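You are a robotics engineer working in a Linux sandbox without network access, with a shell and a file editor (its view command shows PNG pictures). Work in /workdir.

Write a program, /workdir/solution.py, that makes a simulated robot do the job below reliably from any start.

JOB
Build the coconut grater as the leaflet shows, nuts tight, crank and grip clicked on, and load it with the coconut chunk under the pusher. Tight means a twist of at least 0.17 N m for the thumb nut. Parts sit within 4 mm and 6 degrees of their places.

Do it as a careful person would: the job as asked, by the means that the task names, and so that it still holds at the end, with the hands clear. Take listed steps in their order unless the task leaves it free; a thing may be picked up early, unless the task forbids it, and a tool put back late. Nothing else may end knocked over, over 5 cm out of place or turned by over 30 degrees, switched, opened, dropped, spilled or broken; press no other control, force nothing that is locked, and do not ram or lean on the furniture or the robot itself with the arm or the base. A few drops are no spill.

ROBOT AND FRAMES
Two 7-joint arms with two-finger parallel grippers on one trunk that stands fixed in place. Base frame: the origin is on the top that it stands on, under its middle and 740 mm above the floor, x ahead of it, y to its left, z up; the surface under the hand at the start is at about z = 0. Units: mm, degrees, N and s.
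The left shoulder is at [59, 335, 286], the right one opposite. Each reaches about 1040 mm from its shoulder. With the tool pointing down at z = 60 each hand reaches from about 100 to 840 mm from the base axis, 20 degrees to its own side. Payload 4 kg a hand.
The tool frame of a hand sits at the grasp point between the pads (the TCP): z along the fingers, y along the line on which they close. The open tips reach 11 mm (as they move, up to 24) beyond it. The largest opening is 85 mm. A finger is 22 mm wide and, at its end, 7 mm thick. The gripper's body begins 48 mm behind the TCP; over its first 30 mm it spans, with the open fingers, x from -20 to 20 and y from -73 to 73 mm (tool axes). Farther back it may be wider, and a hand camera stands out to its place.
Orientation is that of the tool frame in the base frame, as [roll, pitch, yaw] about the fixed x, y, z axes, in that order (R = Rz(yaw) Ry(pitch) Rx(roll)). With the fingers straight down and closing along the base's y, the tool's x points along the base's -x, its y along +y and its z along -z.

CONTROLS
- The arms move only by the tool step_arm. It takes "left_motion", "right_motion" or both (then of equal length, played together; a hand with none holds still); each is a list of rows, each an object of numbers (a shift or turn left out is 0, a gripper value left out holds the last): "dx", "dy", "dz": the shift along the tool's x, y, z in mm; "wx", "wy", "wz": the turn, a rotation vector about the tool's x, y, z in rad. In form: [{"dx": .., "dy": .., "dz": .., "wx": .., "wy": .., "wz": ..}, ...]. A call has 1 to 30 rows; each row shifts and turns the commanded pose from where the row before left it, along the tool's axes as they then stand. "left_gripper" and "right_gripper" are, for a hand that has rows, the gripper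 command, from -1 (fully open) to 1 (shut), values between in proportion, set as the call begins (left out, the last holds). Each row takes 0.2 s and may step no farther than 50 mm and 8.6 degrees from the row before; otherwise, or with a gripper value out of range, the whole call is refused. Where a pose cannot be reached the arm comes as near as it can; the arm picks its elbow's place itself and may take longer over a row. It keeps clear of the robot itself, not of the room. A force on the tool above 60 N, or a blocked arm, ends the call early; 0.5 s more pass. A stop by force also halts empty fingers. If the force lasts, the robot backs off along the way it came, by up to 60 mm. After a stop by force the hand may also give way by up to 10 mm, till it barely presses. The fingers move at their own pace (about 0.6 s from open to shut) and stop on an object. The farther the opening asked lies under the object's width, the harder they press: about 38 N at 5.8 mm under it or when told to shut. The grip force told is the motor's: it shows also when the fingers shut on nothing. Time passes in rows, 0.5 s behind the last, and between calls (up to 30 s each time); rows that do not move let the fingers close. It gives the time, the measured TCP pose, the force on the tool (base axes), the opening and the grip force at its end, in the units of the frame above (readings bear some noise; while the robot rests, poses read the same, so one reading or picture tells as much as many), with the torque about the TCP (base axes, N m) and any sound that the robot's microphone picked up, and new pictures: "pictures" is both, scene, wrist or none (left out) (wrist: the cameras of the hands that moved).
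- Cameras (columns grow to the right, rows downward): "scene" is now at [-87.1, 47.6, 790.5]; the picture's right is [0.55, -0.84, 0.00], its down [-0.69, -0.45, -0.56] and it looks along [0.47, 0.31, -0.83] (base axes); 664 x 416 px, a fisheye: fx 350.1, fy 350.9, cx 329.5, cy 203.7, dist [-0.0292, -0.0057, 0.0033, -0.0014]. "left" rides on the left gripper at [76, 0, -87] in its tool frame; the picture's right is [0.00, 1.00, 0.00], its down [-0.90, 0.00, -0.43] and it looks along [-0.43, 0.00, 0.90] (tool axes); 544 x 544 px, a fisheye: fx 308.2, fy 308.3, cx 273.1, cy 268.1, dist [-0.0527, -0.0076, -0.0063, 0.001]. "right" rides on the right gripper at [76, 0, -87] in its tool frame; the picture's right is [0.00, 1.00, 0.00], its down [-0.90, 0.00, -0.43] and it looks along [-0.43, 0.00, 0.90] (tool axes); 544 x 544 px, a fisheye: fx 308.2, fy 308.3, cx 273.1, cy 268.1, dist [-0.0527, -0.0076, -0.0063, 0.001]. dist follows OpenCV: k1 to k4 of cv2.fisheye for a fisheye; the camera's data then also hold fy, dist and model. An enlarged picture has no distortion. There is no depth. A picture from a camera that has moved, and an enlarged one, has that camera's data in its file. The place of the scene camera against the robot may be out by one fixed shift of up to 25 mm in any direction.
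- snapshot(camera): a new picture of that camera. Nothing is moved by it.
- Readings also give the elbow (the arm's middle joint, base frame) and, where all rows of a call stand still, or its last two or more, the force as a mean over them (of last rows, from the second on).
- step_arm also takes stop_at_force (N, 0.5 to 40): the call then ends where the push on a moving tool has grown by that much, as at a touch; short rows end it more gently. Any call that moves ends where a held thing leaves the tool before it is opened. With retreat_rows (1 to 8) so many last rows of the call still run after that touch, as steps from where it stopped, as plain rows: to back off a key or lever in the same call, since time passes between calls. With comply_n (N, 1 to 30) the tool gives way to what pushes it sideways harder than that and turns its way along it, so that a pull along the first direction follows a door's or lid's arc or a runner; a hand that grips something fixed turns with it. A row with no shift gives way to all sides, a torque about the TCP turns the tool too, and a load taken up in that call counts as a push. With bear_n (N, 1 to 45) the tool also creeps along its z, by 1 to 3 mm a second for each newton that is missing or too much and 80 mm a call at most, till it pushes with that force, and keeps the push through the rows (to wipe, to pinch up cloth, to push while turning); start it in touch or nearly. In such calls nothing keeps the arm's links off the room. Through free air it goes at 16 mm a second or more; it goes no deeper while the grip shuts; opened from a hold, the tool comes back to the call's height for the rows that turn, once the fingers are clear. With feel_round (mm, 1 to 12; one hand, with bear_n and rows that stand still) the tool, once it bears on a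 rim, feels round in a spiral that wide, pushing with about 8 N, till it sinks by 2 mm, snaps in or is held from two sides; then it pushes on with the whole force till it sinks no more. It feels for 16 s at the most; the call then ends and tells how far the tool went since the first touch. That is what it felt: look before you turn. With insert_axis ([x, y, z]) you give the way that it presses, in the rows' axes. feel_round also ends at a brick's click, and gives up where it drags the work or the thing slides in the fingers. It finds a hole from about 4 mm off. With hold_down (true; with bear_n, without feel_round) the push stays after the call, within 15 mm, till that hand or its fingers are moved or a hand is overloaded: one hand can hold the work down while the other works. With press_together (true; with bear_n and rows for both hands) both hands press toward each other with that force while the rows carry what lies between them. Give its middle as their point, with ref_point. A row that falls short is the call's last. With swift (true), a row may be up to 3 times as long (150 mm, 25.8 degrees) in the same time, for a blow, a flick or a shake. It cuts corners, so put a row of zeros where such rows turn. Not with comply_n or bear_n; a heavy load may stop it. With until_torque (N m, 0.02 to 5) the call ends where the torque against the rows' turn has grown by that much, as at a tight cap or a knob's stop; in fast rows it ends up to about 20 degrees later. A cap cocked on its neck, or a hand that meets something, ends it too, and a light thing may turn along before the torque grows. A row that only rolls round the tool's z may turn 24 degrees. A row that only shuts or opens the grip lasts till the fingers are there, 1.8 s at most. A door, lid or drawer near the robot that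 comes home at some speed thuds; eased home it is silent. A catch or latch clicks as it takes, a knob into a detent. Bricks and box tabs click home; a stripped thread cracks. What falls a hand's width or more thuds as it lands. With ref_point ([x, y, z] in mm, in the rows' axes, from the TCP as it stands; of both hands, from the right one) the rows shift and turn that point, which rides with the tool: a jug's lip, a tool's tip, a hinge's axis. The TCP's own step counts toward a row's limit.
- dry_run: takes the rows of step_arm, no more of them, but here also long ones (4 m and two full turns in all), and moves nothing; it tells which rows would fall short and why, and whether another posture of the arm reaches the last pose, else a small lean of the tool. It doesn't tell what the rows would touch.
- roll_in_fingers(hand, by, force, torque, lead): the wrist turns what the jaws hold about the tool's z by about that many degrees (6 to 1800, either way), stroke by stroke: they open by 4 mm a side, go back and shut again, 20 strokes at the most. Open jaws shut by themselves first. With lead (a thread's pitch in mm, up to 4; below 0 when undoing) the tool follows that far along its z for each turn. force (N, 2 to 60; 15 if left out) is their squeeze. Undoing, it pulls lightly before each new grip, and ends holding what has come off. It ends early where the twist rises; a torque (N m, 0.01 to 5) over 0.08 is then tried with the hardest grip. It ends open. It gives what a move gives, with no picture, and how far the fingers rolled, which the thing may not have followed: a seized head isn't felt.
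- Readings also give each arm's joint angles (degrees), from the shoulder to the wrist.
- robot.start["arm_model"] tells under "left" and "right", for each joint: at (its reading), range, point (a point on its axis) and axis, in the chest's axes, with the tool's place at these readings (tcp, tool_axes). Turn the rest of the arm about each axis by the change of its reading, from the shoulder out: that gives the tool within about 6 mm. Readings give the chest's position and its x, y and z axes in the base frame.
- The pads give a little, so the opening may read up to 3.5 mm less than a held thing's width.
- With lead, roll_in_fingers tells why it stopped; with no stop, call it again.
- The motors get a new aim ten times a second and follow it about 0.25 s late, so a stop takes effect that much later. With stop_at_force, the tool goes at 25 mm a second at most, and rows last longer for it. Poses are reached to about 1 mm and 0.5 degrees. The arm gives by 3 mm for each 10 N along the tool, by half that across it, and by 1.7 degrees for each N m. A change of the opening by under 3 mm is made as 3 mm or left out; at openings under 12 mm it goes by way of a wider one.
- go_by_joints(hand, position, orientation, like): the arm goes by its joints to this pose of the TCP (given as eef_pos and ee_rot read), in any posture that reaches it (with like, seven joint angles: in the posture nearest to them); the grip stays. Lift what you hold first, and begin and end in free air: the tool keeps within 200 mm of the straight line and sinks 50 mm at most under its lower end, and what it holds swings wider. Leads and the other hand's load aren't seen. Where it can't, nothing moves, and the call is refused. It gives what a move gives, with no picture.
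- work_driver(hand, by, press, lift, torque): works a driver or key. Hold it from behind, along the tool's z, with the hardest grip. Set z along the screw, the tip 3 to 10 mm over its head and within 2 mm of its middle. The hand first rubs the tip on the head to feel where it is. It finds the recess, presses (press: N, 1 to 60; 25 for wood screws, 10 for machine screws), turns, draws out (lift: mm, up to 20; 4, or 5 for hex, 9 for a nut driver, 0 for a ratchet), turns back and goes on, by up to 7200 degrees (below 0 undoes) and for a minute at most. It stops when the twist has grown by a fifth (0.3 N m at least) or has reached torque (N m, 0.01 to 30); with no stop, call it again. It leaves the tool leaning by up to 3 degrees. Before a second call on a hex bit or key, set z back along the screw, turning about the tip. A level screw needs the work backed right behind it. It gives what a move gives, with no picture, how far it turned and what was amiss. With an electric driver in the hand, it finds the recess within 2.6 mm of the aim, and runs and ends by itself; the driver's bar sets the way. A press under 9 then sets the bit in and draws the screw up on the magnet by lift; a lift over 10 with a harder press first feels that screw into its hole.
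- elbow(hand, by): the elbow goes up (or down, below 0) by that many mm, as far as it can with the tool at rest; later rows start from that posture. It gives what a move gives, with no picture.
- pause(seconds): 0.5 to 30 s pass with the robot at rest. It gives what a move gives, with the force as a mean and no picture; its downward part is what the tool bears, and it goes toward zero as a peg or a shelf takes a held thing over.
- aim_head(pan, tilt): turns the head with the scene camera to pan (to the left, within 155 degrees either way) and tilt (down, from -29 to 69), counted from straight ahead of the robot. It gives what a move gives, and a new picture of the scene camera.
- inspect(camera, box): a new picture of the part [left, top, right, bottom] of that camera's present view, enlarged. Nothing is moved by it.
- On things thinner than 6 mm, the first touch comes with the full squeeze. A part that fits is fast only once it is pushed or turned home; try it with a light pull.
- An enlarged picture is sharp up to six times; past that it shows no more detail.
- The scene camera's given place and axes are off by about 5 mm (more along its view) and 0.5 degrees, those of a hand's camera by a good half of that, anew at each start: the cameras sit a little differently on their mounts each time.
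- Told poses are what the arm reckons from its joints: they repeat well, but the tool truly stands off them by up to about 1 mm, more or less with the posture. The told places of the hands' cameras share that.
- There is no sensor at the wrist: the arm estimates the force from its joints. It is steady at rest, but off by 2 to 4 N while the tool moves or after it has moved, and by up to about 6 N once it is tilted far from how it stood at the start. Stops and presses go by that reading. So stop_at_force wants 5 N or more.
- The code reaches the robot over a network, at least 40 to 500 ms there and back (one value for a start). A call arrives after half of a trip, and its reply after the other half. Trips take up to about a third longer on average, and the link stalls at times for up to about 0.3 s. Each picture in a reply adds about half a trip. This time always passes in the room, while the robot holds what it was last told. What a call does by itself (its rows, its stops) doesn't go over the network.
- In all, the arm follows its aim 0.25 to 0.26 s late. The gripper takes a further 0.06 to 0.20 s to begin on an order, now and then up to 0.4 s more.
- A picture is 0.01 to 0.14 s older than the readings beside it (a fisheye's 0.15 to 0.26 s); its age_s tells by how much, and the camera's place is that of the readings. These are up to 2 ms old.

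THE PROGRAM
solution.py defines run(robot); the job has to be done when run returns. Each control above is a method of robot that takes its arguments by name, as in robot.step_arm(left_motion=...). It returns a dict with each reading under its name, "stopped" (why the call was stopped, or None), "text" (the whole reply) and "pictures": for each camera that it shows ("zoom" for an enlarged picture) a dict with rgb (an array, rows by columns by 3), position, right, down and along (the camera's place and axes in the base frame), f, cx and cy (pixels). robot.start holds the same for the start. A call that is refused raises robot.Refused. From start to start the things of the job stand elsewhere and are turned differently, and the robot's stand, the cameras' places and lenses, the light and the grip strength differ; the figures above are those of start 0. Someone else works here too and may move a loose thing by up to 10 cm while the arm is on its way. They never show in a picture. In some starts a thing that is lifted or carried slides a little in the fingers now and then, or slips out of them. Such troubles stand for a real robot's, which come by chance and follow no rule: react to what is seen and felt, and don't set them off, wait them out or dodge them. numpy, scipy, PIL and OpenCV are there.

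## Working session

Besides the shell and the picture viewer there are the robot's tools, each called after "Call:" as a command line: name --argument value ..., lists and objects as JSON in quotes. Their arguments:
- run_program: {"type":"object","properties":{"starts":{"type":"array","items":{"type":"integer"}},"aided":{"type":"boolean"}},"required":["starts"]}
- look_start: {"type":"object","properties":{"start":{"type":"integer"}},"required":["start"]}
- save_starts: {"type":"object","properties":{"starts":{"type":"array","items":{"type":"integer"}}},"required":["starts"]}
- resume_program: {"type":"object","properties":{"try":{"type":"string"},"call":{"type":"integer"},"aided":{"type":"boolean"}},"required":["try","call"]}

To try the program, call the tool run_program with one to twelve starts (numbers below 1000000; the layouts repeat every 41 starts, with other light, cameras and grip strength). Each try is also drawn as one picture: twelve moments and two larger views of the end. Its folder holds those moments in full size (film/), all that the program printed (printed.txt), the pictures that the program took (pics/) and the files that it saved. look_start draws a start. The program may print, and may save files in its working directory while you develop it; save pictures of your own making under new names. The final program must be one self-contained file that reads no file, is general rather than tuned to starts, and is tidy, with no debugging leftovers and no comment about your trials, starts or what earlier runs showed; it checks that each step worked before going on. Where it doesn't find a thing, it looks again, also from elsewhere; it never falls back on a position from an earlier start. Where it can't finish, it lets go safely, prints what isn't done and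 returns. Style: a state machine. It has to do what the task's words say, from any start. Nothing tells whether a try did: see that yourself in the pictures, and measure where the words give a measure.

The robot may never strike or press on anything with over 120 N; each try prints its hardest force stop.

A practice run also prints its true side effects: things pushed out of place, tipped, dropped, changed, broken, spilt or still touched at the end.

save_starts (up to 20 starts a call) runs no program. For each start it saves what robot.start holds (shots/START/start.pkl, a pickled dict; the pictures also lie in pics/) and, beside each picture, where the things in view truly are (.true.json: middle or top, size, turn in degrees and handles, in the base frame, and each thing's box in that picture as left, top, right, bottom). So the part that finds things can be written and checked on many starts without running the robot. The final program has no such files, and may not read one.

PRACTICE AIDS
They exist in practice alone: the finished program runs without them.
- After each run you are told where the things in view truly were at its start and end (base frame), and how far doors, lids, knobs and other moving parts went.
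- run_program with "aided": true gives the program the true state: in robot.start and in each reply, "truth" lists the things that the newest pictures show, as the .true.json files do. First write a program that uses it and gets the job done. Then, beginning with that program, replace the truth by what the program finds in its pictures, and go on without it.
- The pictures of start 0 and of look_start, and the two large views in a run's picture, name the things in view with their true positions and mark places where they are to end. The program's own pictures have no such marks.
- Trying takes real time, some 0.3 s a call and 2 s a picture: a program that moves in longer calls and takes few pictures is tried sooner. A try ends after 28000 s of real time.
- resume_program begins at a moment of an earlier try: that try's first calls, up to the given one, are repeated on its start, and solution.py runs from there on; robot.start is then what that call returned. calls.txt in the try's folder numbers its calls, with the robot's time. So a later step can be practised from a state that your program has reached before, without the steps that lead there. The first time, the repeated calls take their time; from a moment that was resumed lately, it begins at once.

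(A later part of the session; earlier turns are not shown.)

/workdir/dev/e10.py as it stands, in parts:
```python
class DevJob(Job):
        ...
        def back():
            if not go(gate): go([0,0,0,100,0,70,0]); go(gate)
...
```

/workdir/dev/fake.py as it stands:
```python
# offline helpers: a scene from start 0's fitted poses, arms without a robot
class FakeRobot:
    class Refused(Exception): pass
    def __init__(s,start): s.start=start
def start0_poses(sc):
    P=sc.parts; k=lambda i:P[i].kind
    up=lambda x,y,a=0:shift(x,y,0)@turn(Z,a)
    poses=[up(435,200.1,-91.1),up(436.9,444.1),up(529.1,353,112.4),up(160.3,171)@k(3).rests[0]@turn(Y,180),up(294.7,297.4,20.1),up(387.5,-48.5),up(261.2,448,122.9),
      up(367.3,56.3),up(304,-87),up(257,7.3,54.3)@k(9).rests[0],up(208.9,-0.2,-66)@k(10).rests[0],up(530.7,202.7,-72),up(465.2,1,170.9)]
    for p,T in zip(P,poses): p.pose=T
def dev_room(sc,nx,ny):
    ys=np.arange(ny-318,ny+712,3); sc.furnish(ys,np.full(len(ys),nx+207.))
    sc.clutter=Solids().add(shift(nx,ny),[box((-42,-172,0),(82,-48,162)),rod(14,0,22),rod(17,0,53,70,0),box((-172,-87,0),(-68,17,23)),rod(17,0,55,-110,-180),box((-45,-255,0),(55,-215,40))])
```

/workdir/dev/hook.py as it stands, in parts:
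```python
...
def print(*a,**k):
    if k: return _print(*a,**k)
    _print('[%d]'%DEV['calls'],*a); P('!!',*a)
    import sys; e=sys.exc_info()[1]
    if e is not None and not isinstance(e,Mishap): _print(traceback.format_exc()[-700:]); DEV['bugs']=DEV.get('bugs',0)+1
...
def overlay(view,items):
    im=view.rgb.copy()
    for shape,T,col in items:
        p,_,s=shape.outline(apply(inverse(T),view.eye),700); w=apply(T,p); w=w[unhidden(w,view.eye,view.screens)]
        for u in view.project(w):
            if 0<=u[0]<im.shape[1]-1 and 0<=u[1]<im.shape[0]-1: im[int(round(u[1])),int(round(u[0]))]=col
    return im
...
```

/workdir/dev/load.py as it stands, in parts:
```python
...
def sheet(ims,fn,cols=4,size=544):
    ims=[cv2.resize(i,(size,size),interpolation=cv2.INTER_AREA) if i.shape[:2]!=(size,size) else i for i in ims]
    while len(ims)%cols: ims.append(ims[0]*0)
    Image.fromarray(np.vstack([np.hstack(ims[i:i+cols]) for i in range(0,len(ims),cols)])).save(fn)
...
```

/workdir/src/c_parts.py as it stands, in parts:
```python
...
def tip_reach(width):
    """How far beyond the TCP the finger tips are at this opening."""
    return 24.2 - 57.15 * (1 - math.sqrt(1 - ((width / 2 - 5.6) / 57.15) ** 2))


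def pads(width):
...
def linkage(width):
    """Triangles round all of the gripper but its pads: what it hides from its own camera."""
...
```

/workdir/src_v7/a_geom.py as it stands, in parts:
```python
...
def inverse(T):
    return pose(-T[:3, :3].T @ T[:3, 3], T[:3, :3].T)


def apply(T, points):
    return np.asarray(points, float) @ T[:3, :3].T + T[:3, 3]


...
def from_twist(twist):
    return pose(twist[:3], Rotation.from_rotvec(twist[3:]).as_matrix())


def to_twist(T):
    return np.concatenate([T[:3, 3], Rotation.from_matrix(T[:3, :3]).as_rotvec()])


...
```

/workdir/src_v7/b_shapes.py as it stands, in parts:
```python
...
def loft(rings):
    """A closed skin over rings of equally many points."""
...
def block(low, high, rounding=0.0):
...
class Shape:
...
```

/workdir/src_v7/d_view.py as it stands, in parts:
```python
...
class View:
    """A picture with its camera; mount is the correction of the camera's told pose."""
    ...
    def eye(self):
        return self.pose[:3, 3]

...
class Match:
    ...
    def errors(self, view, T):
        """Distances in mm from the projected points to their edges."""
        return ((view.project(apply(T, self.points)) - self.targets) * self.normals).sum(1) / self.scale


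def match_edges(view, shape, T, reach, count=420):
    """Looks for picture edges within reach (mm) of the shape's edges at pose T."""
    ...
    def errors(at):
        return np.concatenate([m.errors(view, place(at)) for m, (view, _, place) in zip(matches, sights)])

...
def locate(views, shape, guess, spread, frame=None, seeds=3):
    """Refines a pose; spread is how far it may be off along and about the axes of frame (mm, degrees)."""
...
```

```bash
cd /workdir && cat src/h2_survey.py; cat dev/t38.py; cat dev/t37.py
```

```text
# ----------------------------------------------------------------------------
# Reading the table from wide pictures: its edges, and what stands on it.
# ----------------------------------------------------------------------------

CELL = 3.0
PLATE = 16.0
GRID = np.stack(np.meshgrid(np.arange(-45, 780, CELL), np.arange(-720, 780, CELL), [0.0], indexing='ij'), -1)[:, :, 0]


def disc(radius):
    return cv2.getStructuringElement(cv2.MORPH_ELLIPSE, (2 * round(radius) + 1,) * 2)


def shadow(view, bodies):
    """The pixels that convex bodies, each given by its corners, cover."""
    mask = np.zeros(view.rgb.shape[:2], np.uint8)
    for corners in bodies:
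        cv2.fillConvexPoly(mask, cv2.convexHull(np.clip(view.project(corners), -2000, 2000).round().astype(np.int32)), 1)
    return mask


class Overview:
    """A wide picture, sorted into wood, sharp edges, other colours, and what cannot be seen."""

    def __init__(self, view, robot):
        self.view = view
        robot = [body for body in robot if ((body - view.eye) @ view.pose[:3, 2] > 20).all()]
        blind = cv2.dilate(shadow(view, view.screens), disc(9)) | cv2.dilate(shadow(view, robot), disc(3))
        columns, rows = np.meshgrid(*(np.arange(n) for n in view.size))
        self.seen = (blind == 0) & (np.hypot(columns - view.centre[0], rows - view.centre[1]) < 0.85 * view.focal[0])
        tone = view.smooth(0.9)
        light, red, yellow = tone.transpose(2, 0, 1)
        brownish = self.seen & (red > 12) & (yellow > 22)
        wood = np.median(tone[brownish if brownish.any() else self.seen], 0)
        self.wooden = self.seen & (yellow > 0.68 * wood[2]) & (np.abs(red - wood[1]) < 25) & (light > wood[0] - 75)
        self.foreign = self.seen & ((yellow < 0.32 * wood[2]) | (red < wood[1] - 35))
        gx, gy = (cv2.Sobel(tone, cv2.CV_32F, *order, scale=0.25) for order in ((1, 0), (0, 1)))
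        slope = np.sqrt((gx ** 2 + gy ** 2).sum(2)) * self.seen
        self.edginess = slope / max(np.median(slope[self.wooden]), 2.2)

    def at(self, image, points):
        """The image's values where these points appear, and zero beyond its border."""
        pixels = self.view.project(points).round().astype(int)
        u, v = np.moveaxis(np.clip(pixels, 0, self.view.size - 1), -1, 0)
        return image[v, u] * self.view.shows(pixels)

    def things(self, area, known=()):
        """Numbers the patches of the grid at which the picture shows something other than the known bodies."""
        unknown = cv2.dilate(shadow(self.view, known), disc(4)) == 0
        edginess = self.at(self.edginess * unknown, GRID) * area
        mask = (edginess > 2.9) | (self.at(self.foreign & unknown, GRID) & area)
        mask = binary_fill_holes(cv2.morphologyEx(mask.astype(np.uint8), cv2.MORPH_CLOSE, disc(2)))
        count, labels = cv2.connectedComponents(cv2.morphologyEx(mask.astype(np.uint8), cv2.MORPH_OPEN, disc(1)))
        return labels * (np.bincount(labels[edginess > 4], minlength=count) >= 7)[labels]

    def blobs(self, area, known):
        """The table points of each unknown thing, the largest first."""
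        labels = self.things(area, known)
        return sorted((GRID[labels == k] for k in np.unique(labels) if k), key=len, reverse=True)


def table_edges(overviews):
    """The ys from the table's right edge to its left, and for each the x at which the leaflets stand."""
    xs, ys = GRID[:, 0, 0], GRID[0, :, 1]
    seen, wooden = (np.array([o.at(getattr(o, layer), GRID) for o in overviews]) for layer in ('seen', 'wooden'))
    top = cv2.morphologyEx(wooden.any(0).astype(np.uint8), cv2.MORPH_OPEN, disc(2))
    _, labels, stats, _ = cv2.connectedComponentsWithStats(top)
    top = labels == 1 + stats[1:, cv2.CC_STAT_AREA].argmax()
    agreed = top & (wooden == seen).all(0)
    columns = np.flatnonzero(agreed[xs < 540].sum(0) > 20)
    columns = np.arange(columns[0], columns[-1] + 1)
    fronts = median_filter((top * xs[:, None]).max(0)[columns], 71, mode='reflect')
    return ys[columns], np.minimum(fronts, np.median(fronts) + 30)


def heights(overviews, area):
    """For every third grid point, how high something may stand there and yet hide no bare wood in any picture."""
    levels = np.arange(4, 200, 12)
    points = GRID[::3, ::3, None] + levels[:, None] * Z
    bare, covered = np.zeros((2, *points.shape[:3]), int)
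    for overview in overviews:
        eye = overview.view.eye
        things = cv2.dilate((overview.things(area) > 0).astype(np.uint8), disc(1)) > 0
        beyond = eye + (points - eye) * eye[2] / (eye[2] - points[..., 2:])
        i, j = np.moveaxis(np.clip(np.round((beyond - GRID[0, 0])[..., :2] / CELL), 0, np.subtract(area.shape, 1)), -1, 0).astype(int)
        bare += (overview.at(overview.wooden, GRID) & ~things)[i, j]
        covered += things[i, j]
    solid = 4 * bare <= covered
    return np.cumprod(solid, 2).sum(2) * 12.0 * (covered[..., 0] >= 2)


def boxes_round(height):
    """A few boxes that hold all that a map of heights shows."""
    cells = GRID[::3, ::3]
    found = []
    for floor, ceiling in ((0, 40), (40, 90), (90, np.inf)):
        count, labels = cv2.connectedComponents(binary_opening(height > floor, np.ones((2, 2))).astype(np.uint8), connectivity=4)
        for k in range(1, count):
            points = cells[labels == k]
            top = min(np.percentile(height[labels == k], 90) + 4, ceiling)
            found.append(box(points.min(0) + (-8, -8, floor), points.max(0) + (8, 8, top)))
    return found


# ----------------------------------------------------------------------------
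# Telling which part an enlarged picture shows, and how it lies.
# ----------------------------------------------------------------------------

@dataclass(eq=False)
class Sighting:
    """A part as seen; a merit of one is as good a match as can be expected.

    share: how much of the blob it accounts for. rivals: poses on other sides that match nearly as well.
    """
    kind: Kind
    pose: np.ndarray
    merit: float = 0.0
    share: float = 0.0
    rivals: list = field(default_factory=list)

    @property
    def middle(self):
        return apply(self.pose, self.kind.shape.middle)

    def clashes(self, other):
        """Tells whether the two would stand in one another."""
        balls = cover(self.kind.solids, self.pose)
        return Solids().add(other.pose, other.kind.solids).clearance(balls[None, :, :3], 0.4 * balls[:, 3])[0] < 0


def looks(view, colour, points):
    """Tells which of the points may have that colour."""
    light, red, yellow = view.sample(view.project(points), 0.9).T
    light = light - np.median(view.smooth(0.9)[::8, ::8, 0])
    pale = (red > -8) & (red < 24) & (yellow < 28) & (light > -45)
    return {'green': red < -8, 'white': pale, 'steel': pale,
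            'brass': ((yellow > 45) & (light > -70)) | (pale & (light > 25)),
            'wood': (red > 12) & (red < 48) & (yellow > 26) & (yellow < 60) & (light > -60),
            'brown': (red > 25) & (yellow < 50)}[colour]


def merit_of(view, kind, T, score):
    """Joins the match of a part's edges with that of its colours."""
    points = kind.shape.skin(apply(inverse(T), view.eye))
    points = points[view.shows(view.project(apply(T, points))) & unhidden(apply(T, points), view.eye, view.screens)]
    if len(points) < 40:
        return 0.0
    right = np.zeros(len(points), bool)
    for colour, start in kind.paints:
        right = np.where(points[:, 2] >= start, looks(view, colour, apply(T, points)), right)
    return score / kind.par * min(right.mean() / (0.25 if colour == 'steel' else 0.45), 1)


def on_table(kind, T, slack, turn_slack):
    """The spread for locate of a part that lies on the table."""
    return slack, slack, 0.5, 0, 0, 0 if kind.turned and abs(T[2, 2]) > 0.99 else turn_slack


def plate_blobs(view, base, known):
    """The points of the base's plate at which a picture shows something that is neither green nor one of the known bodies."""
    points = apply(base, np.stack(np.meshgrid(np.arange(-90, 91, CELL), np.arange(-54, 55, CELL), [PLATE]), -1)[:, :, 0])
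    hidden = cv2.dilate(shadow(view, known) | shadow(view, view.screens), disc(3 * view.scale(base[:3, 3])))
    u, v = np.moveaxis(np.clip(view.project(points).round().astype(int), 0, view.size - 1), -1, 0)
    odd = view.shows(view.project(points)) & (hidden[v, u] == 0) & ~looks(view, 'green', points.reshape(-1, 3)).reshape(u.shape)
    count, labels = cv2.connectedComponents(binary_opening(odd, np.ones((2, 2))).astype(np.uint8))
    return [points[labels == k] for k in range(1, count) if (labels == k).sum() >= 12]


def placements(view, kind, rest, blob):
    """The best few poses of a kind of part, resting that way, to account for a blob."""
    shape, floor = kind.shape, blob[0, 2]
    pitch = 2 * CELL if shape.radius > 60 else CELL
    around = np.concatenate([blob, *(blob + 9 * level(a) for a in range(0, 360, 60))])
    cells = np.unique(np.round(around / pitch), axis=0) * pitch
    spots = view.eye + (cells - view.eye) * (1 - apply(rest, shape.middle)[2] / (view.eye[2] - floor))
    spots[:, 2] = floor
    spots = np.roll(spots[np.linalg.norm(spots - spots.mean(0), axis=1).argsort()], len(spots) // 2, 0)
    lever = np.linalg.norm(apply(rest, shape.corners)[:, :2], axis=1).max()
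    period = 360 / len(kind.symmetries) if abs(rest[2, 2]) > 0.99 else 360
    count = 1 if kind.turned and period < 360 else math.ceil(math.radians(period) * lever / (1.3 * pitch))
    best, chosen = [], []
    for yaw in np.arange(count) * period / count:
        poses = np.tile(turn(Z, yaw) @ rest, (len(spots), 1, 1))
        poses[:, :3, 3] += spots
        merit = scan(view, shape, poses, 0.6 * pitch, 110)
        best.append((merit.max(), poses[merit.argmax()]))
    best.sort(key=lambda entry: -entry[0])
    for merit, T in best:
        if len(chosen) < 3 and merit > 0.85 * best[0][0] and all(gap(T, other)[1] > 25 for other in chosen):
            chosen.append(T)
    return chosen, 0.7 * pitch, math.degrees(0.7 * pitch / lever)


def recognise(view, blob, wanted):
    """The sighting that best accounts for a blob, from pairs of a kind and a way to rest."""
    blob = blob[view.shows(view.project(blob))]
    sightings = []
    for kind, rest in wanted if len(blob) else ():
        corners = apply(rest, kind.shape.corners)[:, :2]
        coloured = sum(looks(view, colour, blob).sum() for colour, _ in kind.paints) * CELL ** 2
        if coloured < 0.1 * ConvexHull(corners).volume or np.ptp(blob, axis=0).max() < 0.4 * np.ptp(corners, axis=0).max():
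            continue
        poses, slack, turn_slack = placements(view, kind, rest, blob)
        tried = []
        for T in poses:
            T, score = locate([view], kind.shape, T, on_table(kind, T, slack, turn_slack), seeds=2)
            covered = cv2.dilate(shadow(view, [apply(T, kind.shape.corners)]), disc(6 * view.scale(T[:3, 3])))
            share = covered[tuple(view.project(blob).astype(int).T[::-1])].mean()
            tried.append(Sighting(kind, T, merit_of(view, kind, T, score) * min(0.6 + 1.3 * share, 1), share))
        sightings += sorted(tried, key=lambda s: s.merit)[-1:]
    best = max(sightings, key=lambda s: s.merit + 0.1 * s.share + 0.001 * s.kind.shape.radius, default=None)
    if best:
        best.rivals = [s.pose for s in sightings if s is not best and s.kind is best.kind and s.merit > best.merit - 0.2]
    return best


def preference(view, shape, A, B):
    """By how many mm of edge the picture speaks for pose A and against pose B."""
    matches = [match_edges(view, shape, T, 0.8, 900) for T in (A, B)]
    pixels = [view.project(apply(T, m.points)) for T, m in zip((A, B), matches)]
    apart = np.linalg.norm(pixels[0][:, None] - pixels[1], axis=2) / matches[0].scale
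    votes = [((m.weights - 0.45) * (apart.min(1 - k) > 1.6)).sum() for k, m in enumerate(matches)]
    return votes[0] - votes[1]


# pad dimensions under truth-based mounts
exec(open('/workdir/dev/states.py').read())
M={}; [M.update(pickle.load(open(f,'rb'))) for f in glob.glob('/tmp/mounts_*.pkl')]
items=[]
for (s,side),m in M.items():
    d=f'runs/045_start{s}'; job=job_at(sorted(glob.glob(d+'/state_*.pkl'))[0]); arm=job.arms[side=='right']
    z=sorted(zmap(d))[side=='right']; arm.mount=m; v=zoom(d,z,arm); T=v.told@inverse(arm.camera); v.screens=apply(T,linkage(85)); items.append([v,T,np.zeros(6)])
pickle.dump([({k:x for k,x in vars(v).items() if k!='cache'},T) for v,T,_ in items],open('/tmp/padviews.pkl','wb'))
def mk(D):
    width=85.1; tip=tip_reach(width)+D['dz']; w=D['w']; r=D['r']
    side=[(w,tip-D['len'])]+[(w-r+r*math.cos(a),tip-r+r*math.sin(a)) for a in np.linspace(0,np.pi/2,5)]
    side+=[(-x,z) for x,z in side[::-1]]; P=[]
    for sign in (1,-1):
        inner,outer=sign*(width/2+D['i']),sign*(width/2+D['o'])
        P.append(loft([[(0,inner,tip-15)]*len(side),[(x,inner,z) for x,z in side],[(x,outer,z) for x,z in side],[(0,outer,tip-15)]*len(side)]))
    return Shape(P)
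D=dict(dz=0,w=11,r=5,len=37.5,i=0.2,o=6.85)
def carry(S,pts):
    a,b=S.ends[:,0],S.ends[:,1]; t=np.clip(((pts[:,None]-a)*(b-a)).sum(2)/np.maximum(S.lengths**2,1e-9),0,1)
    dist=np.linalg.norm(a+t[...,None]*(b-a)-pts[:,None],axis=2); k=dist.argmin(1); return k,t[np.arange(len(pts)),k][:,None]
for reach in (3,2,2,1.5,1.2,1,0.8,0.8):
    S=mk(D); Sd={k:mk({**D,k:D[k]+0.01}) for k in D}; n=len(D); H=np.eye(n); g=np.zeros(n); back=[]; sc=[]
    for it in items:
        v,T0,x0=it; T=T0@from_twist(x0); m=match_edges(v,S,T,reach,500); e=m.errors(v,T); k,t=carry(S,m.points)
        Jp=np.stack([(m.errors(v,T0@from_twist(x0+tw))-e)/tw.sum() for tw in np.diag([.01]*3+[1e-4]*3)],1); Jd=[]
        for name,s in Sd.items():
            m.points=s.ends[k,0]+t*(s.ends[k,1]-s.ends[k,0]); Jd.append((m.errors(v,T)-e)/0.01)
        Jd=np.stack(Jd,1); w=m.weights/(1+(e/(0.35*reach))**2)**2/max(0.25*reach,0.3)**2*0.3; pr=np.diag(1/np.array([.4,.4,.4,.003,.003,.003])**2)
        A=Jp.T@(Jp*w[:,None])+pr; B=Jp.T@(Jd*w[:,None]); gp=Jp.T@(w*e)+pr@x0
        H+=Jd.T@(Jd*w[:,None])-B.T@np.linalg.solve(A,B); g+=Jd.T@(w*e)-B.T@np.linalg.solve(A,gp); back.append((A,B,gp)); sc.append((m.weights*(abs(e)<.5)).mean())
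    x=-np.linalg.solve(H,g)
    for name,dx in zip(D,x): D[name]+=dx
    for it,(A,B,gp) in zip(items,back): it[2]=it[2]-np.linalg.solve(A,gp+B@x)
print({k:round(float(v),2) for k,v in D.items()},np.mean(sc)); X_=np.array([it[2] for it in items]); print(X_.mean(0),X_.std(0),np.degrees(X_[:,3:].mean(0)))
sheet([overlay(it[0],[(mk(D),it[1]@from_twist(it[2]))],2,(255,0,0)) for it in items[:2]],'pics/a.jpg',2,800)
# truth-based camera mount per start and arm
exec(open('/workdir/dev/states.py').read())
K=make_kinds()
def true_pose(kind,T,truth):
    name=kind.label.split()[-1]; ts=[t for t in truth if t['name'].endswith(name) and 'top' not in t['name'] and 'mill' not in t['name']]
    if not ts: return None
    mid=apply(T,kind.shape.middle); t=min(ts,key=lambda t:np.linalg.norm(t['centre']-mid))
    if np.linalg.norm(t['centre']-mid)>7: return None
    d=t['centre']-mid; d[2]=-apply(T,kind.shape.corners)[:,2].min()
    return moved(T,d)
out={}
for s in sys.argv[1:]:
    d=f'runs/045_start{s}'; data={'left':[],'right':[]}; mounts={}
    fs=sorted(glob.glob(d+'/state_*.pkl'))
    for fn in fs:
        st=fn[:-4].split('_',3)[-1]
        if st not in('GRASP','ALIGN'): continue
        job=job_at(fn); c=call_of(fn); arm=job.arm; mounts[arm.side]=arm.mount; p=job.part
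        if st=='ALIGN':
            if job.helper: continue
            p=job.scene.base; zs=zooms(d,c+2,c+2); job.part.pose=arm.tool@job.part.held
        else: zs=zooms(d,c+1,c+4)
        if p.kind.label in('crank','crank grip','catch bowl'): continue
        nxt=next(f for f in fs if call_of(f)>c+1); views=[job.scene.screened(zoom(d,z,arm),p) for z in zs]; kind=K[next(k for k in K if K[k].label==p.kind.label)]; P0=p.pose
        tr=DEV['readings'].get('truth',[])
        for v in views:
            T,sc=locate([v],kind.shape,P0,on_table(kind,P0,3,4))
            Tt=true_pose(kind,T,tr)
            if sc>0.55 and Tt is not None: data[arm.side].append([v,kind,T,Tt])
    for side,items in data.items():
        if len(items)<4: continue
        M=mounts[side].copy(); n=len(items)
        for it in items: it.append(np.zeros(6))
        for reach in (1.5,1.2,1,1):
            H=np.diag(1/np.array([4,4,4,.012,.012,.012])**2); g=H@to_twist(M); back=[]
            for it in items:
                v,kind,T,Tt,_=it; v.pose=v.told@M; m=match_edges(v,kind.shape,T,reach); e=m.errors(v,T); c=pose(apply(T,kind.shape.middle)); P=v.pose
                E=np.diag([.01]*3+[1e-4]*3)
                Jp=np.stack([(m.errors(v,c@from_twist(tw)@inverse(c)@T)-e)/tw.sum() for tw in E],1); Jm=[]
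                for tw in E: v.pose=P@from_twist(tw); Jm.append((m.errors(v,T)-e)/tw.sum())
                v.pose=P; Jm=np.stack(Jm,1); w=m.weights/(1+(e/(0.35*reach))**2)**2/0.3**2*0.15
                pr=np.diag(1/np.array([.7,.7,.6,.004,.004,.05])**2); cur=np.concatenate([apply(T,kind.shape.middle)-apply(Tt,kind.shape.middle),Rotation.from_matrix(T[:3,:3]@Tt[:3,:3].T).as_rotvec()])
                A=Jp.T@(Jp*w[:,None])+pr; B=Jp.T@(Jm*w[:,None]); gp=Jp.T@(w*e)+pr@cur
                H=H+Jm.T@(Jm*w[:,None])-B.T@np.linalg.solve(A,B); g=g+Jm.T@(w*e)-B.T@np.linalg.solve(A,gp); back.append((A,B,gp,c)); it[4]=cur
            x=-np.linalg.solve(H,g); M=M@from_twist(x)
            for it,(A,B,gp,c) in zip(items,back): it[2]=c@from_twist(-np.linalg.solve(A,gp+B@x))@inverse(c)@it[2]
        f=lambda M:'%s %s'%(to_twist(M)[:3].round(1),np.degrees(to_twist(M)[3:]).round(2))
        print(s,side,n,'pads',f(mounts[side]),'truth',f(M),'sd',np.sqrt(np.diag(np.linalg.inv(H)))[:3].round(1),'res',np.array([it[4][:3] for it in items]).std(0).round(1),flush=True)
        out[s,side]=M
pickle.dump(out,open('/tmp/mounts_%s.pkl'%sys.argv[1],'wb'))
```

```bash
cd /workdir && cat dev/e25.py; cat dev/states.py; cat dev/load.py; ls /tmp/mounts_*; ls runs/047_start3
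```

```text
class DevJob(Job):
    def start(self):
        ys = [arm.tool[1, 3] for arm in self.arms]
        self.scene.furnish(np.linspace(min(-425, ys[1] - 90), max(442, ys[0] + 90), 6), np.full(6, 490.0))
        self.body.park_both(); out={}
        for arm in self.arms:
            vs=[arm.look(apply(arm.tool,p.vertices)) for p in pads(OPEN)]
            out[arm.side]=([{k:x for k,x in vars(v).items() if k!='cache'} for v in vs],arm.tool,float(arm.reading('grip_width')))
        pickle.dump(out,open('pads.pkl','wb'))
        return State.DONE
exec(open('/workdir/dev/load.py').read()); exec(open('/workdir/dev/fake.py').read())
import zlib,io,re
_h=open('/workdir/dev/hook.py').read()
DEV={}
exec(_h[_h.index('def fixed(job)'):_h.index('def wrap_states')])
_jobs={}
def job_at(fn):
    d=os.path.dirname(fn)
    if d not in _jobs: _jobs[d]=Job(FakeRobot(pickle.load(open(d+'/first.pkl','rb'))))
    job=_jobs[d]; load_state(job,open(fn,'rb').read()); job.link.readings.update(DEV['readings']); return job
_maps={}
def zmap(d):
    if d not in _maps:
        cs=[int(l.split()[0]) for l in open(d+'/calls.txt') if 'inspect' in l and 'refused' not in l.lower()]
        ps=sorted(glob.glob(d+'/pics/*_zoom.json'),key=lambda f:int(os.path.basename(f).split('_')[0]))
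        _maps[d]=dict(zip(cs[len(cs)-len(ps):],ps))
    return _maps[d]
def zoom(d,call,arm):
    f=zmap(d)[call]; j=json.load(open(f)); j['rgb']=np.array(Image.open(f[:-4]+'png').convert('RGB'))
    v=View(j,arm.mount); v.screens=apply(v.told@inverse(arm.camera),arm.screens()); return v
def zooms(d,lo,hi): return [c for c in range(lo,hi+1) if c in zmap(d)]
def call_of(fn): return int(os.path.basename(fn).split('_')[1])
import glob,pickle,json,time,sys,os
for f in sorted(glob.glob('/workdir/src/*.py')): exec(compile(open(f).read(),f,'exec'))
from PIL import Image
np.set_printoptions(precision=2,suppress=True,linewidth=200)
def overlay(view,items,up=1,col=(0,0,255)):
    im=cv2.resize(view.rgb,None,fx=up,fy=up,interpolation=cv2.INTER_CUBIC)
    for shape,T in items:
        p,_,s=shape.outline(apply(inverse(T),view.eye),900); w=apply(T,p); w=w[unhidden(w,view.eye,view.screens)]
        for u in (view.project(w)+0.5)*up-0.5:
            if 0<=u[0]<im.shape[1]-1 and 0<=u[1]<im.shape[0]-1: im[int(round(u[1])),int(round(u[0]))]=col
    return im
def sheet(ims,fn,cols=4,size=544):
    ims=[cv2.resize(i,(size,size),interpolation=cv2.INTER_AREA) if i.shape[:2]!=(size,size) else i for i in ims]
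    while len(ims)%cols: ims.append(ims[0]*0)
    Image.fromarray(np.vstack([np.hstack(ims[i:i+cols]) for i in range(0,len(ims),cols)])).save(fn)
def loadview(fn):
    v=View.__new__(View); vars(v).update(pickle.load(open(fn,'rb'))); v.cache={}; return v
def show(T):
    return '%s rpy%s'%(T[:3,3].round(1),Rotation.from_matrix(T[:3,:3]).as_euler('xyz',degrees=True).round(1))
def rpy(p,a): return pose(p,Rotation.from_euler('xyz',a,degrees=True).as_matrix())
/tmp/mounts_11.pkl
/tmp/mounts_3.pkl
calls.txt
film
film.png
first.pkl
log.txt
pads.pkl
pics
printed.txt
solution.py
state_0010_DONE.pkl
```

```bash
cd /workdir && cat dev/hook.py; cat dev/build.py; cat dev/lg.sh
```

```text
# ================= dev hook =================
import pickle, base64, traceback, time as _time, zlib, io
from PIL import Image
np.set_printoptions(precision=1,suppress=True,linewidth=200)
DEV=dict(calls=0,pics=0,link=None,verbose=False,truth={},quiet=False)
LOG=open('log.txt','w',buffering=1)
def P(*a): print('[%d %.0fs]'%(DEV['calls'],DEV['link'].readings['time']),*a,file=LOG)
_print=print
def print(*a,**k):
    if k: return _print(*a,**k)
    _print('[%d]'%DEV['calls'],*a); P('!!',*a)
    import sys; e=sys.exc_info()[1]
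    if e is not None and not isinstance(e,Mishap): _print(traceback.format_exc()[-700:]); DEV['bugs']=DEV.get('bugs',0)+1
def show(T):
    return '%s rpy%s'%(T[:3,3].round(1),Rotation.from_matrix(T[:3,:3]).as_euler('xyz',degrees=True).round(1))
def delta(A,B):
    return 'd%s r%s'%((B[:3,3]-A[:3,3]).round(1),np.degrees(Rotation.from_matrix(B[:3,:3]@A[:3,:3].T).as_rotvec()).round(1))
_call=Link.call
def call(self,control,**a):
    t0=self.readings['time']; q0={h:np.array(self.readings[h+'_joint angles']) for h in('left','right')}
    try: r=_call(self,control,**a)
    except Exception as e:
        P('REFUSED',control,str(e)[:150]); raise
    DEV['calls']+=1
    extra=[l[:90] for l in r['text'].split('\n') if not l.startswith(('time','left_','right_','chest','head','left joints','right joints','truth'))]
    if control=='go_by_joints':
        h=a['hand']; q=np.array(r[h+'_joint angles'])
        if DEV['verbose'] or r['stopped'] or abs(q-a['like']).max()>4 or 'heard' in r['text']: P('  go',h,'dq %.0f'%abs(q-q0[h]).max(),'off %.1f'%abs(q-a['like']).max(),q.round(),r[h+'_eef_pos'],extra)
    elif control=='step_arm':
        for h in('left','right'):
          if h+'_motion' in a:
            if DEV['state']=='INSERT':
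                arm=DEV['job'].arm; e=(arm.tool-arm.aim)[:3,3]; w=DEV['job'].part.inward; P('  lag',(e-w*(e@w)).round(1),'%.1f'%(e@w),'%.1f deg'%gap(arm.tool,arm.aim)[1])
            if extra or r['stopped'] or DEV['verbose'] or 'stop_at_force' in a or DEV['state'] in('CLICK','TURN_CRANK') or (DEV['state']=='GRASP' and r[h+'_grip_force']>3):
                P('  step',h,len(a[h+'_motion']),{k[-7:]:round(v,2) if isinstance(v,float) else v for k,v in a.items() if 'motion' not in k},r[h+'_eef_pos'],'F',r[h+'_wrist_force'],'w',r[h+'_grip_width'],r[h+'_grip_force'],extra or '')
    elif control not in('inspect','snapshot','aim_head'):
        h=a.get('hand','left')
        P('  ',control,'pos',r[h+'_eef_pos'],r[h+'_ee_rot'],'w',r[h+'_grip_width'],extra)
    return r
Link.call=call
def overlay(view,items):
    im=view.rgb.copy()
    for shape,T,col in items:
        p,_,s=shape.outline(apply(inverse(T),view.eye),700); w=apply(T,p); w=w[unhidden(w,view.eye,view.screens)]
        for u in view.project(w):
            if 0<=u[0]<im.shape[1]-1 and 0<=u[1]<im.shape[0]-1: im[int(round(u[1])),int(round(u[0]))]=col
    return im
_locate=locate
def near_truth(name,mid):
    ts=[t for t in DEV['link'].readings.get('truth',[]) if t['name'].endswith(name) and 'top' not in t['name'] and 'mill' not in t['name']]
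    if not ts: return ''
    t=min(ts,key=lambda t:np.linalg.norm(t['centre']-mid)); return 'err%s y%s t%s'%((mid-t['centre']).round(1),t.get('yaw'),t.get('tilt'))
def locate(views,shape,guess,spread,frame=None,**k):
    T,s=_locate(views,shape,guess,spread,frame,**k); DEV.setdefault('scores',[]).append((T,s))
    job=DEV.get('job'); name=next((p.kind.label for p in job.scene.parts if p.kind.shape.pieces is shape.pieces),'group').split()[-1]
    if not DEV['quiet']:
        DEV['pics']+=1
        P('  locate',name+('PEG' if shape.focus else ''),'%.2f'%s,delta(guess,T),near_truth(name,apply(T,(shape.low+shape.high)/2)),'#%d'%DEV['pics'])
        Image.fromarray(overlay(views[0],[(shape,T,(0,0,255))])).save('L%03d_%s.jpg'%(DEV['pics'],name),quality=85)
    return T,s
_recognise=recognise
def recognise(view,blob,wanted):
    DEV['quiet']=True; s=_recognise(view,blob,wanted); DEV['quiet']=False; DEV['pics']+=1
    name=s.kind.label.split()[-1] if s else 'none'
    P('  blob',blob.mean(0)[:2].round(),len(blob),name,'%.2f'%s.merit if s else '',near_truth(name,s.middle) if s else '','#%d'%DEV['pics'])
    Image.fromarray(overlay(view,[(s.kind.shape,s.pose,(0,0,255))] if s else [])).save('R%03d_%s.jpg'%(DEV['pics'],name),quality=80)
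    return s
_swing=Job.sight_swing
def sight_swing(self,view,crank):
    DEV['quiet']=True; DEV['scores']=[]; r=_swing(self,view,crank); DEV['quiet']=False; DEV['pics']+=1
    P('  swing',r,'%.1f'%crank.swung,' '.join('%.0f:%.0f'%(heading((inverse(crank.ideal)@T)[:3,0]),100*s) for T,s in DEV['scores']),near_truth('crank',crank.middle),'#%d'%DEV['pics'])
    Image.fromarray(overlay(view,[(crank.kind.shape,crank.pose,(0,0,255))])).save('L%03d_swing.jpg'%DEV['pics'],quality=85)
    return r
Job.sight_swing=sight_swing
_preference=preference
def preference(*a):
    v=_preference(*a); P('  preference %.0f'%v); return v
_merit_of=merit_of
def merit_of(*a):
    v=_merit_of(*a)
    if not DEV['quiet']: P('  merit %.2f'%v)
    return v
def fixed(job):
    d={('cls',k):v for k,v in globals().items() if isinstance(v,type)}
    d['link',]=job.link
    for a in job.arms: d['chain',a.side]=a.chain; d['lens',a.side]=a.lens
    for p in job.scene.parts:
        d['kind',p.kind.label]=p.kind
        for i,g in enumerate(p.kind.grasps): d['grasp',p.kind.label,i]=g
    for i,g in enumerate(CHUTE_GRASPS): d['chute',i]=g
    for i,g in enumerate(CRANK_PIN_GRASPS): d['crankpin',i]=g
    return d
def save_state(job,state):
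    ids={id(v):k for k,v in fixed(job).items()}
    class Pk(pickle.Pickler):
        def persistent_id(s,o): return repr(ids[id(o)]) if id(o) in ids else None
    b=io.BytesIO(); Pk(b,2).dump(dict(state=state.name,calls=DEV['calls'],job=vars(job),heard=job.link.heard,readings={k:v for k,v in job.link.readings.items() if k not in('pictures','text')}))
    open('state_%04d_%s.pkl'%(DEV['calls'],state.name),'wb').write(zlib.compress(b.getvalue()))
def load_state(job,data):
    objs={repr(k):v for k,v in fixed(job).items()}
    class Up(pickle.Unpickler):
        def persistent_load(s,k): return objs[k]
    d=Up(io.BytesIO(zlib.decompress(data))).load(); vars(job).update(d['job']); DEV['calls']=d['calls']; DEV['readings']=d.get('readings'); job.link.heard=d['heard']
    for p,q in zip(job.scene.parts,leaflet()):
        for k in('seat','travel','play','turns','peg'): setattr(p,k,getattr(q,k))
    for a in job.arms: vars(a).setdefault('shunned',[]); vars(a).setdefault('balked',None)
    job.scene.furniture.entries=job.scene.furniture.entries[:3]+STAND.entries+job.scene.furniture.entries[-6:] if len(job.scene.furniture.entries)>3+len(STAND.entries)+6 else job.scene.furniture.entries
    return State[d['state']]
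def wrap_states(cls):
    for st in State:
        n=st.name.lower()
        if hasattr(cls,n):
            def make(f,st):
                def g(self):
                    DEV['state']=st.name
                    if st.name in('CHOOSE','GRASP','CARRY','ALIGN','INSERT','SCREW','CLICK','VERIFY','RECOVER','STEADY','SEARCH','FINISH','TURN_CRANK','RELEASE','GO_TO_CRANK'): save_state(self,st)
                    pl=self.plan
                    P(st.name,self.part.kind.label if self.part and st.name not in('CHOOSE','STUDY','SEARCH') else '',
                      '%s %.1f %s'%(pl.arm.side,pl.price,pl.arm.tool[:3,2].round(2).tolist()) if st.name in('GRASP','ALIGN','SET_DOWN') else '')
                    if DEV.get('stop') and DEV['stop'](self,st): return State.DONE
                    if DEV.get('bugs',0)>1 or self.mishaps>DEV.get('mishaps',9) or _time.process_time()>DEV.get('cpu',900) or self.link.readings['time']>DEV.get('simtime',2600):
                        print('DEV LIMIT'); return State.DONE
                    if st.name=='SEARCH':
                        DEV['searches']=DEV.get('searches',0)+1
                        if DEV['searches']>7: print('DEV LIMIT searches'); return State.DONE
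                    return f(self)
                return g
            setattr(cls,n,make(getattr(cls,n),st))
class Resumed:
    def __init__(s,robot,first):
        s.__dict__['r']=robot; s.__dict__['start']={**first,**robot.start,'pictures':first['pictures']}
    def __getattr__(s,n): return getattr(s.r,n)
def run(robot):
    cls=globals().get('DevJob',Job); wrap_states(cls)
    blob=globals().get('BLOB') and pickle.loads(zlib.decompress(base64.b64decode(BLOB)))
    if blob: robot=Resumed(robot,blob['first'])
    else:
        first=dict(robot.start); first['pictures']={k:{**v,'rgb':np.zeros_like(v['rgb'])} for k,v in first['pictures'].items()}; first.pop('truth',None)
        pickle.dump(first,open('first.pkl','wb'))
    job=cls(robot); DEV['job']=job; DEV['link']=job.link
    if blob: pickle.dump(blob['first'],open('first.pkl','wb'))
    t=_time.process_time()
    try:
        if blob:
            st=load_state(job,blob['state'])
            if hasattr(job,'resumed'): st=job.resumed(st) or st
            job.run(st)
        else: job.run()
    except Exception: print(traceback.format_exc()[-900:])
    P('end; cpu %.0f s'%(_time.process_time()-t)); save_state(job,State.DONE)
    if 'truth' in job.link.readings: audit(job)
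def audit(job):
    ts=job.link.call('snapshot',camera='scene').get('truth',[]); sc=job.scene
    b=[t for t in ts if t['name'].endswith('base')]
    if not b: return P('audit: no base')
    B=shift(*b[0]['centre'][:2],0)@turn(Z,b[0]['yaw']); sc.base.pose=B; out=[]
    for p in sc.parts[1:]:
        name=p.kind.label.split()[-1]; c=[t for t in ts if t['name'].endswith(name) and 'top' not in t['name'] and 'mill' not in t['name']]
        if not c or not p.fitted: out.append(name+' ?'); continue
        want=apply(p.ideal,p.kind.shape.middle); t=min(c,key=lambda t:np.linalg.norm(t['centre']-want))
        out.append('%s%s y%.0f t%s'%(name,((t['centre']-want)@B[:3,:3]).round().astype(int).tolist(),wrap(t['yaw']-b[0]['yaw']),t['tilt']))
    P('audit',' '.join(out).replace(', ',','))
"""build.py [dev|exp.py] [run:start:call[:STATE]]  -> solution.py ; no args = final program"""
import sys,glob,pickle,base64,zlib
src=''.join(open(f).read() for f in sorted(glob.glob('/workdir/src/*.py')))
args=sys.argv[1:]
if args:
    src+=open('/workdir/dev/hook.py').read()
    for a in args:
        if a.endswith('.py'): src+='\n'+open('/workdir/dev/'+a).read()
        elif ':' in a:
            r,s,c,*st=a.split(':'); d=glob.glob(f'/workdir/runs/{int(r):03d}_start{s}')[0]
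            f=sorted(glob.glob(f'{d}/state_{int(c):04d}_{st[0] if st else "*"}.pkl'))[0]; print(f)
            blob=dict(first=pickle.load(open(d+'/first.pkl','rb')),state=open(f,'rb').read())
            src+='\nBLOB=%r\n'%base64.b64encode(zlib.compress(pickle.dumps(blob))).decode()
compile(src,'solution.py','exec')
open('/workdir/solution.py','w').write(src); print(len(src.split('\n')),'lines')
#!/bin/bash
# lg.sh run start from to
awk -v a=$3 -v b=$4 '{c=substr($1,2)+0; if(c>=a&&c<=b) print}' /workdir/runs/$(printf %03d $1)_start$2/log.txt | sed -e 's/np.float64//g' -e 's/  */ /g' -e "s/stopped in row \([0-9]*\) ([a-z]* hand): /stop\1 /" -e 's/the force on the tool changed by as much as was asked.*/force/' | cut -c1-${5:-170}
```

```bash
cd /workdir && cat > dev/t39.py <<'EOF'
# pad dimensions from hi-res views under truth-based mounts
exec(open('/workdir/dev/states.py').read())
M={}; [M.update(pickle.load(open(f,'rb'))) for f in glob.glob('/tmp/mounts_*.pkl')]
def mkview(d):
    v=View.__new__(View); vars(v).update(d); v.cache={}; return v
items=[]
for (s,side),m in sorted(M.items()):
    f=f'runs/047_start{s}/pads.pkl'
    if not os.path.exists(f): continue
    ds,T,w=pickle.load(open(f,'rb'))[side]
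    vs=[mkview(d) for d in ds]
    for v in vs: v.pose=v.told@m; v.screens=apply(T,linkage(85))
    items.append([vs,T,np.zeros(6),(s,side),w])
if __name__=='__main__':
    print(len(items),[it[3:] for it in items])
    sheet([overlay(v,[(Shape(pads(85.1)),it[1])],1,(255,0,0)) for it in items[:3] for v in it[0]],'pics/a.jpg',2,600)
EOF
OMP_NUM_THREADS=1 python3 dev/t39.py
```

```text
20 [[('10', 'left'), 85.2], [('10', 'right'), 85.2], [('11', 'left'), 85.1], [('11', 'right'), 85.1], [('13', 'left'), 85.1], [('13', 'right'), 85.1], [('14', 'left'), 85.2], [('14', 'right'), 85.2], [('15', 'left'), 85.2], [('15', 'right'), 85.2], [('22', 'left'), 85.2], [('22', 'right'), 85.2], [('3', 'left'), 85.1], [('3', 'right'), 85.1], [('5', 'left'), 85.1], [('5', 'right'), 85.1], [('6', 'left'), 85.2], [('6', 'right'), 85.2], [('8', 'left'), 85.1], [('8', 'right'), 85.1]]
```

View /workdir/pics/a.jpg

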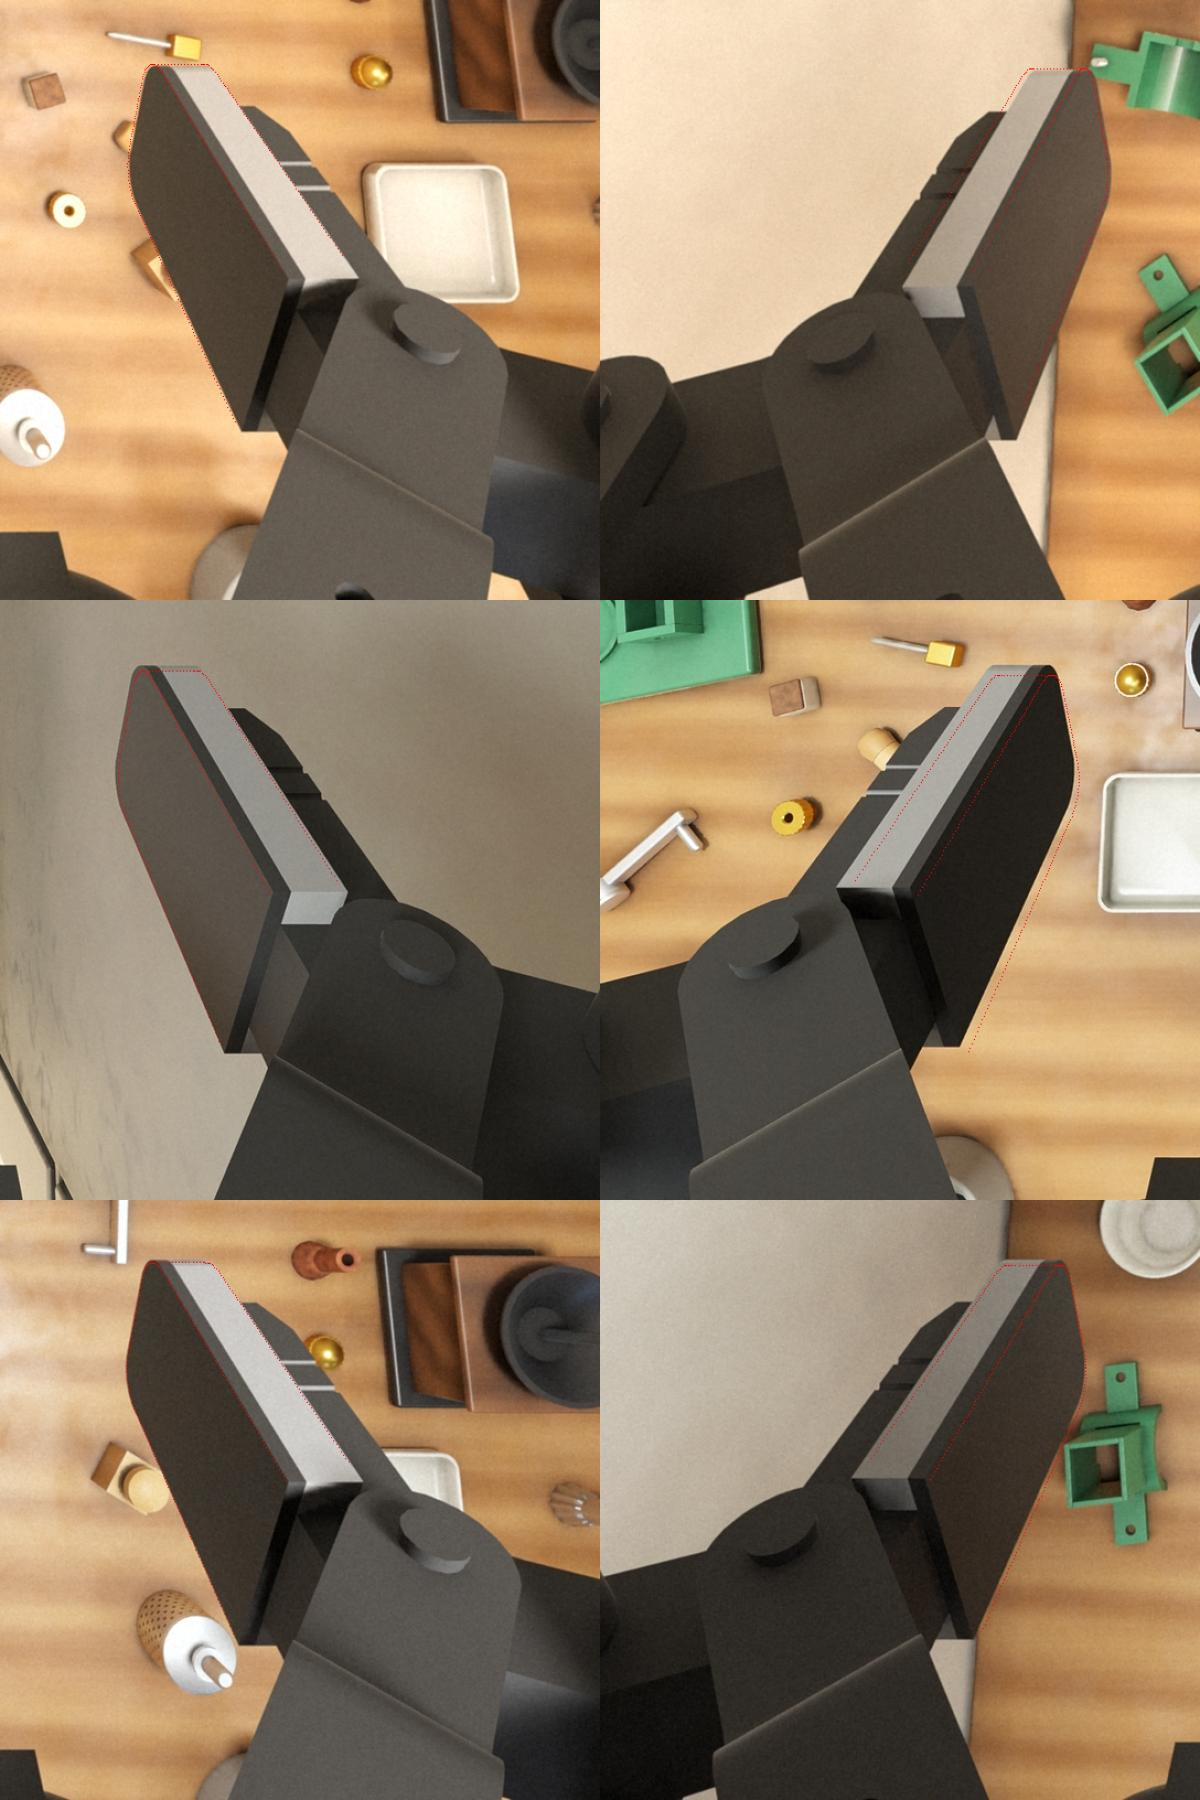

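```bash
cd /workdir && cat > dev/t40.py <<'EOF'
__name__='x'; exec(open('/workdir/dev/t39.py').read())
def mk(D,width=85.1):
    tip=tip_reach(width)+D['dz']; w=D['w']; r=D['r']
    side=[(w,tip-D['len'])]+[(w-r+r*math.cos(a),tip-r+r*math.sin(a)) for a in np.linspace(0,np.pi/2,7)]
    side+=[(-x,z) for x,z in side[::-1]]; P=[]
    for sign in (1,-1):
        for a,b in ((D['i'],D['m']),(D['m'],D['o'])):
            inner,outer=sign*(width/2+a),sign*(width/2+b)
            P.append(loft([[(0,inner,tip-15)]*len(side),[(x,inner,z) for x,z in side],[(x,outer,z) for x,z in side],[(0,outer,tip-15)]*len(side)]))
    return Shape(P)
def scr(T):
    P=[block((-9,min(s*45,s*60),-40),(7,max(s*45,s*60),-26.5)) for s in (1,-1)]
    return apply(T,Shape(P).triangles)
D=dict(dz=0,w=11,r=5,len=37.5,i=0.2,m=1.9,o=6.85)
for it in items:
    for v in it[0]: v.screens=scr(it[1])
def carry(S,pts):
    a,b=S.ends[:,0],S.ends[:,1]; t=np.clip(((pts[:,None]-a)*(b-a)).sum(2)/np.maximum(S.lengths**2,1e-9),0,1)
    dist=np.linalg.norm(a+t[...,None]*(b-a)-pts[:,None],axis=2); k=dist.argmin(1); return k,t[np.arange(len(pts)),k][:,None]
S=mk(D)
for it in items:
    T,s=locate(it[0],S,it[1],(2,2,2,0,0,0)); it[2]=to_twist(inverse(it[1])@T)
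for reach in (1.2,1,.8,.6,.6,.5,.5):
    S=mk(D); Sd={k:mk({**D,k:D[k]+0.01}) for k in D}; n=len(D); H=np.eye(n); g=np.zeros(n); back=[]; sc=[]
    for it in items:
        vs,T0,x0=it[:3]; T=T0@from_twist(x0); E=[];JP=[];JD=[];W=[]
        for v in vs:
            m=match_edges(v,S,T,reach,600); e=m.errors(v,T); k,t=carry(S,m.points)
            JP.append(np.stack([(m.errors(v,T0@from_twist(x0+tw))-e)/tw.sum() for tw in np.diag([.01]*3+[1e-4]*3)],1)); Jd=[]
            for name,s in Sd.items():
                m.points=s.ends[k,0]+t*(s.ends[k,1]-s.ends[k,0]); Jd.append((m.errors(v,T)-e)/0.01)
            JD.append(np.stack(Jd,1)); W.append(m.weights/(1+(e/(0.35*reach))**2)**2/0.15**2*0.3); E.append(e); sc.append((m.weights*(abs(e)<.25)).mean())
        e,Jp,Jd,w=map(np.concatenate,(E,JP,JD,W)); pr=np.diag(1/np.array([.7,.7,.7,.003,.003,.003])**2)
        A=Jp.T@(Jp*w[:,None])+pr; B=Jp.T@(Jd*w[:,None]); gp=Jp.T@(w*e)+pr@x0
        H+=Jd.T@(Jd*w[:,None])-B.T@np.linalg.solve(A,B); g+=Jd.T@(w*e)-B.T@np.linalg.solve(A,gp); back.append((A,B,gp))
    x=-np.linalg.solve(H,g)
    for name,dx in zip(D,x): D[name]+=dx
    for it,(A,B,gp) in zip(items,back): it[2]=it[2]-np.linalg.solve(A,gp+B@x)
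print({k:round(float(v),2) for k,v in D.items()},np.mean(sc)); X_=np.array([it[2] for it in items]); X_[:,3:]*=57.3; print(X_.mean(0),X_.std(0))
for it,x in zip(items,X_): print(it[3],x)
sheet([overlay(v,[(mk(D),it[1]@from_twist(it[2]))],2,(255,0,0)) for it in items[1:2] for v in it[0]],'pics/a.jpg',2,800)
EOF
OMP_NUM_THREADS=1 python3 dev/t40.py
```

```text
Traceback (most recent call last):
  File "/workdir/dev/t40.py", line 1, in <module>
    __name__='x'; exec(open('/workdir/dev/t39.py').read())
                  ~~~~^^^^^^^^^^^^^^^^^^^^^^^^^^^^^^^^^^^^
  File "<string>", line 2, in <module>
  File "<string>", line 1, in <module>
  File "<string>", line 2, in <module>
  File "/workdir/src/h_scene.py", line 10, in <module>
    @dataclass(eq=False)
     ~~~~~~~~~^^^^^^^^^^
AttributeError: 'NoneType' object has no attribute '__dict__'. Did you mean: '__dir__'?
```

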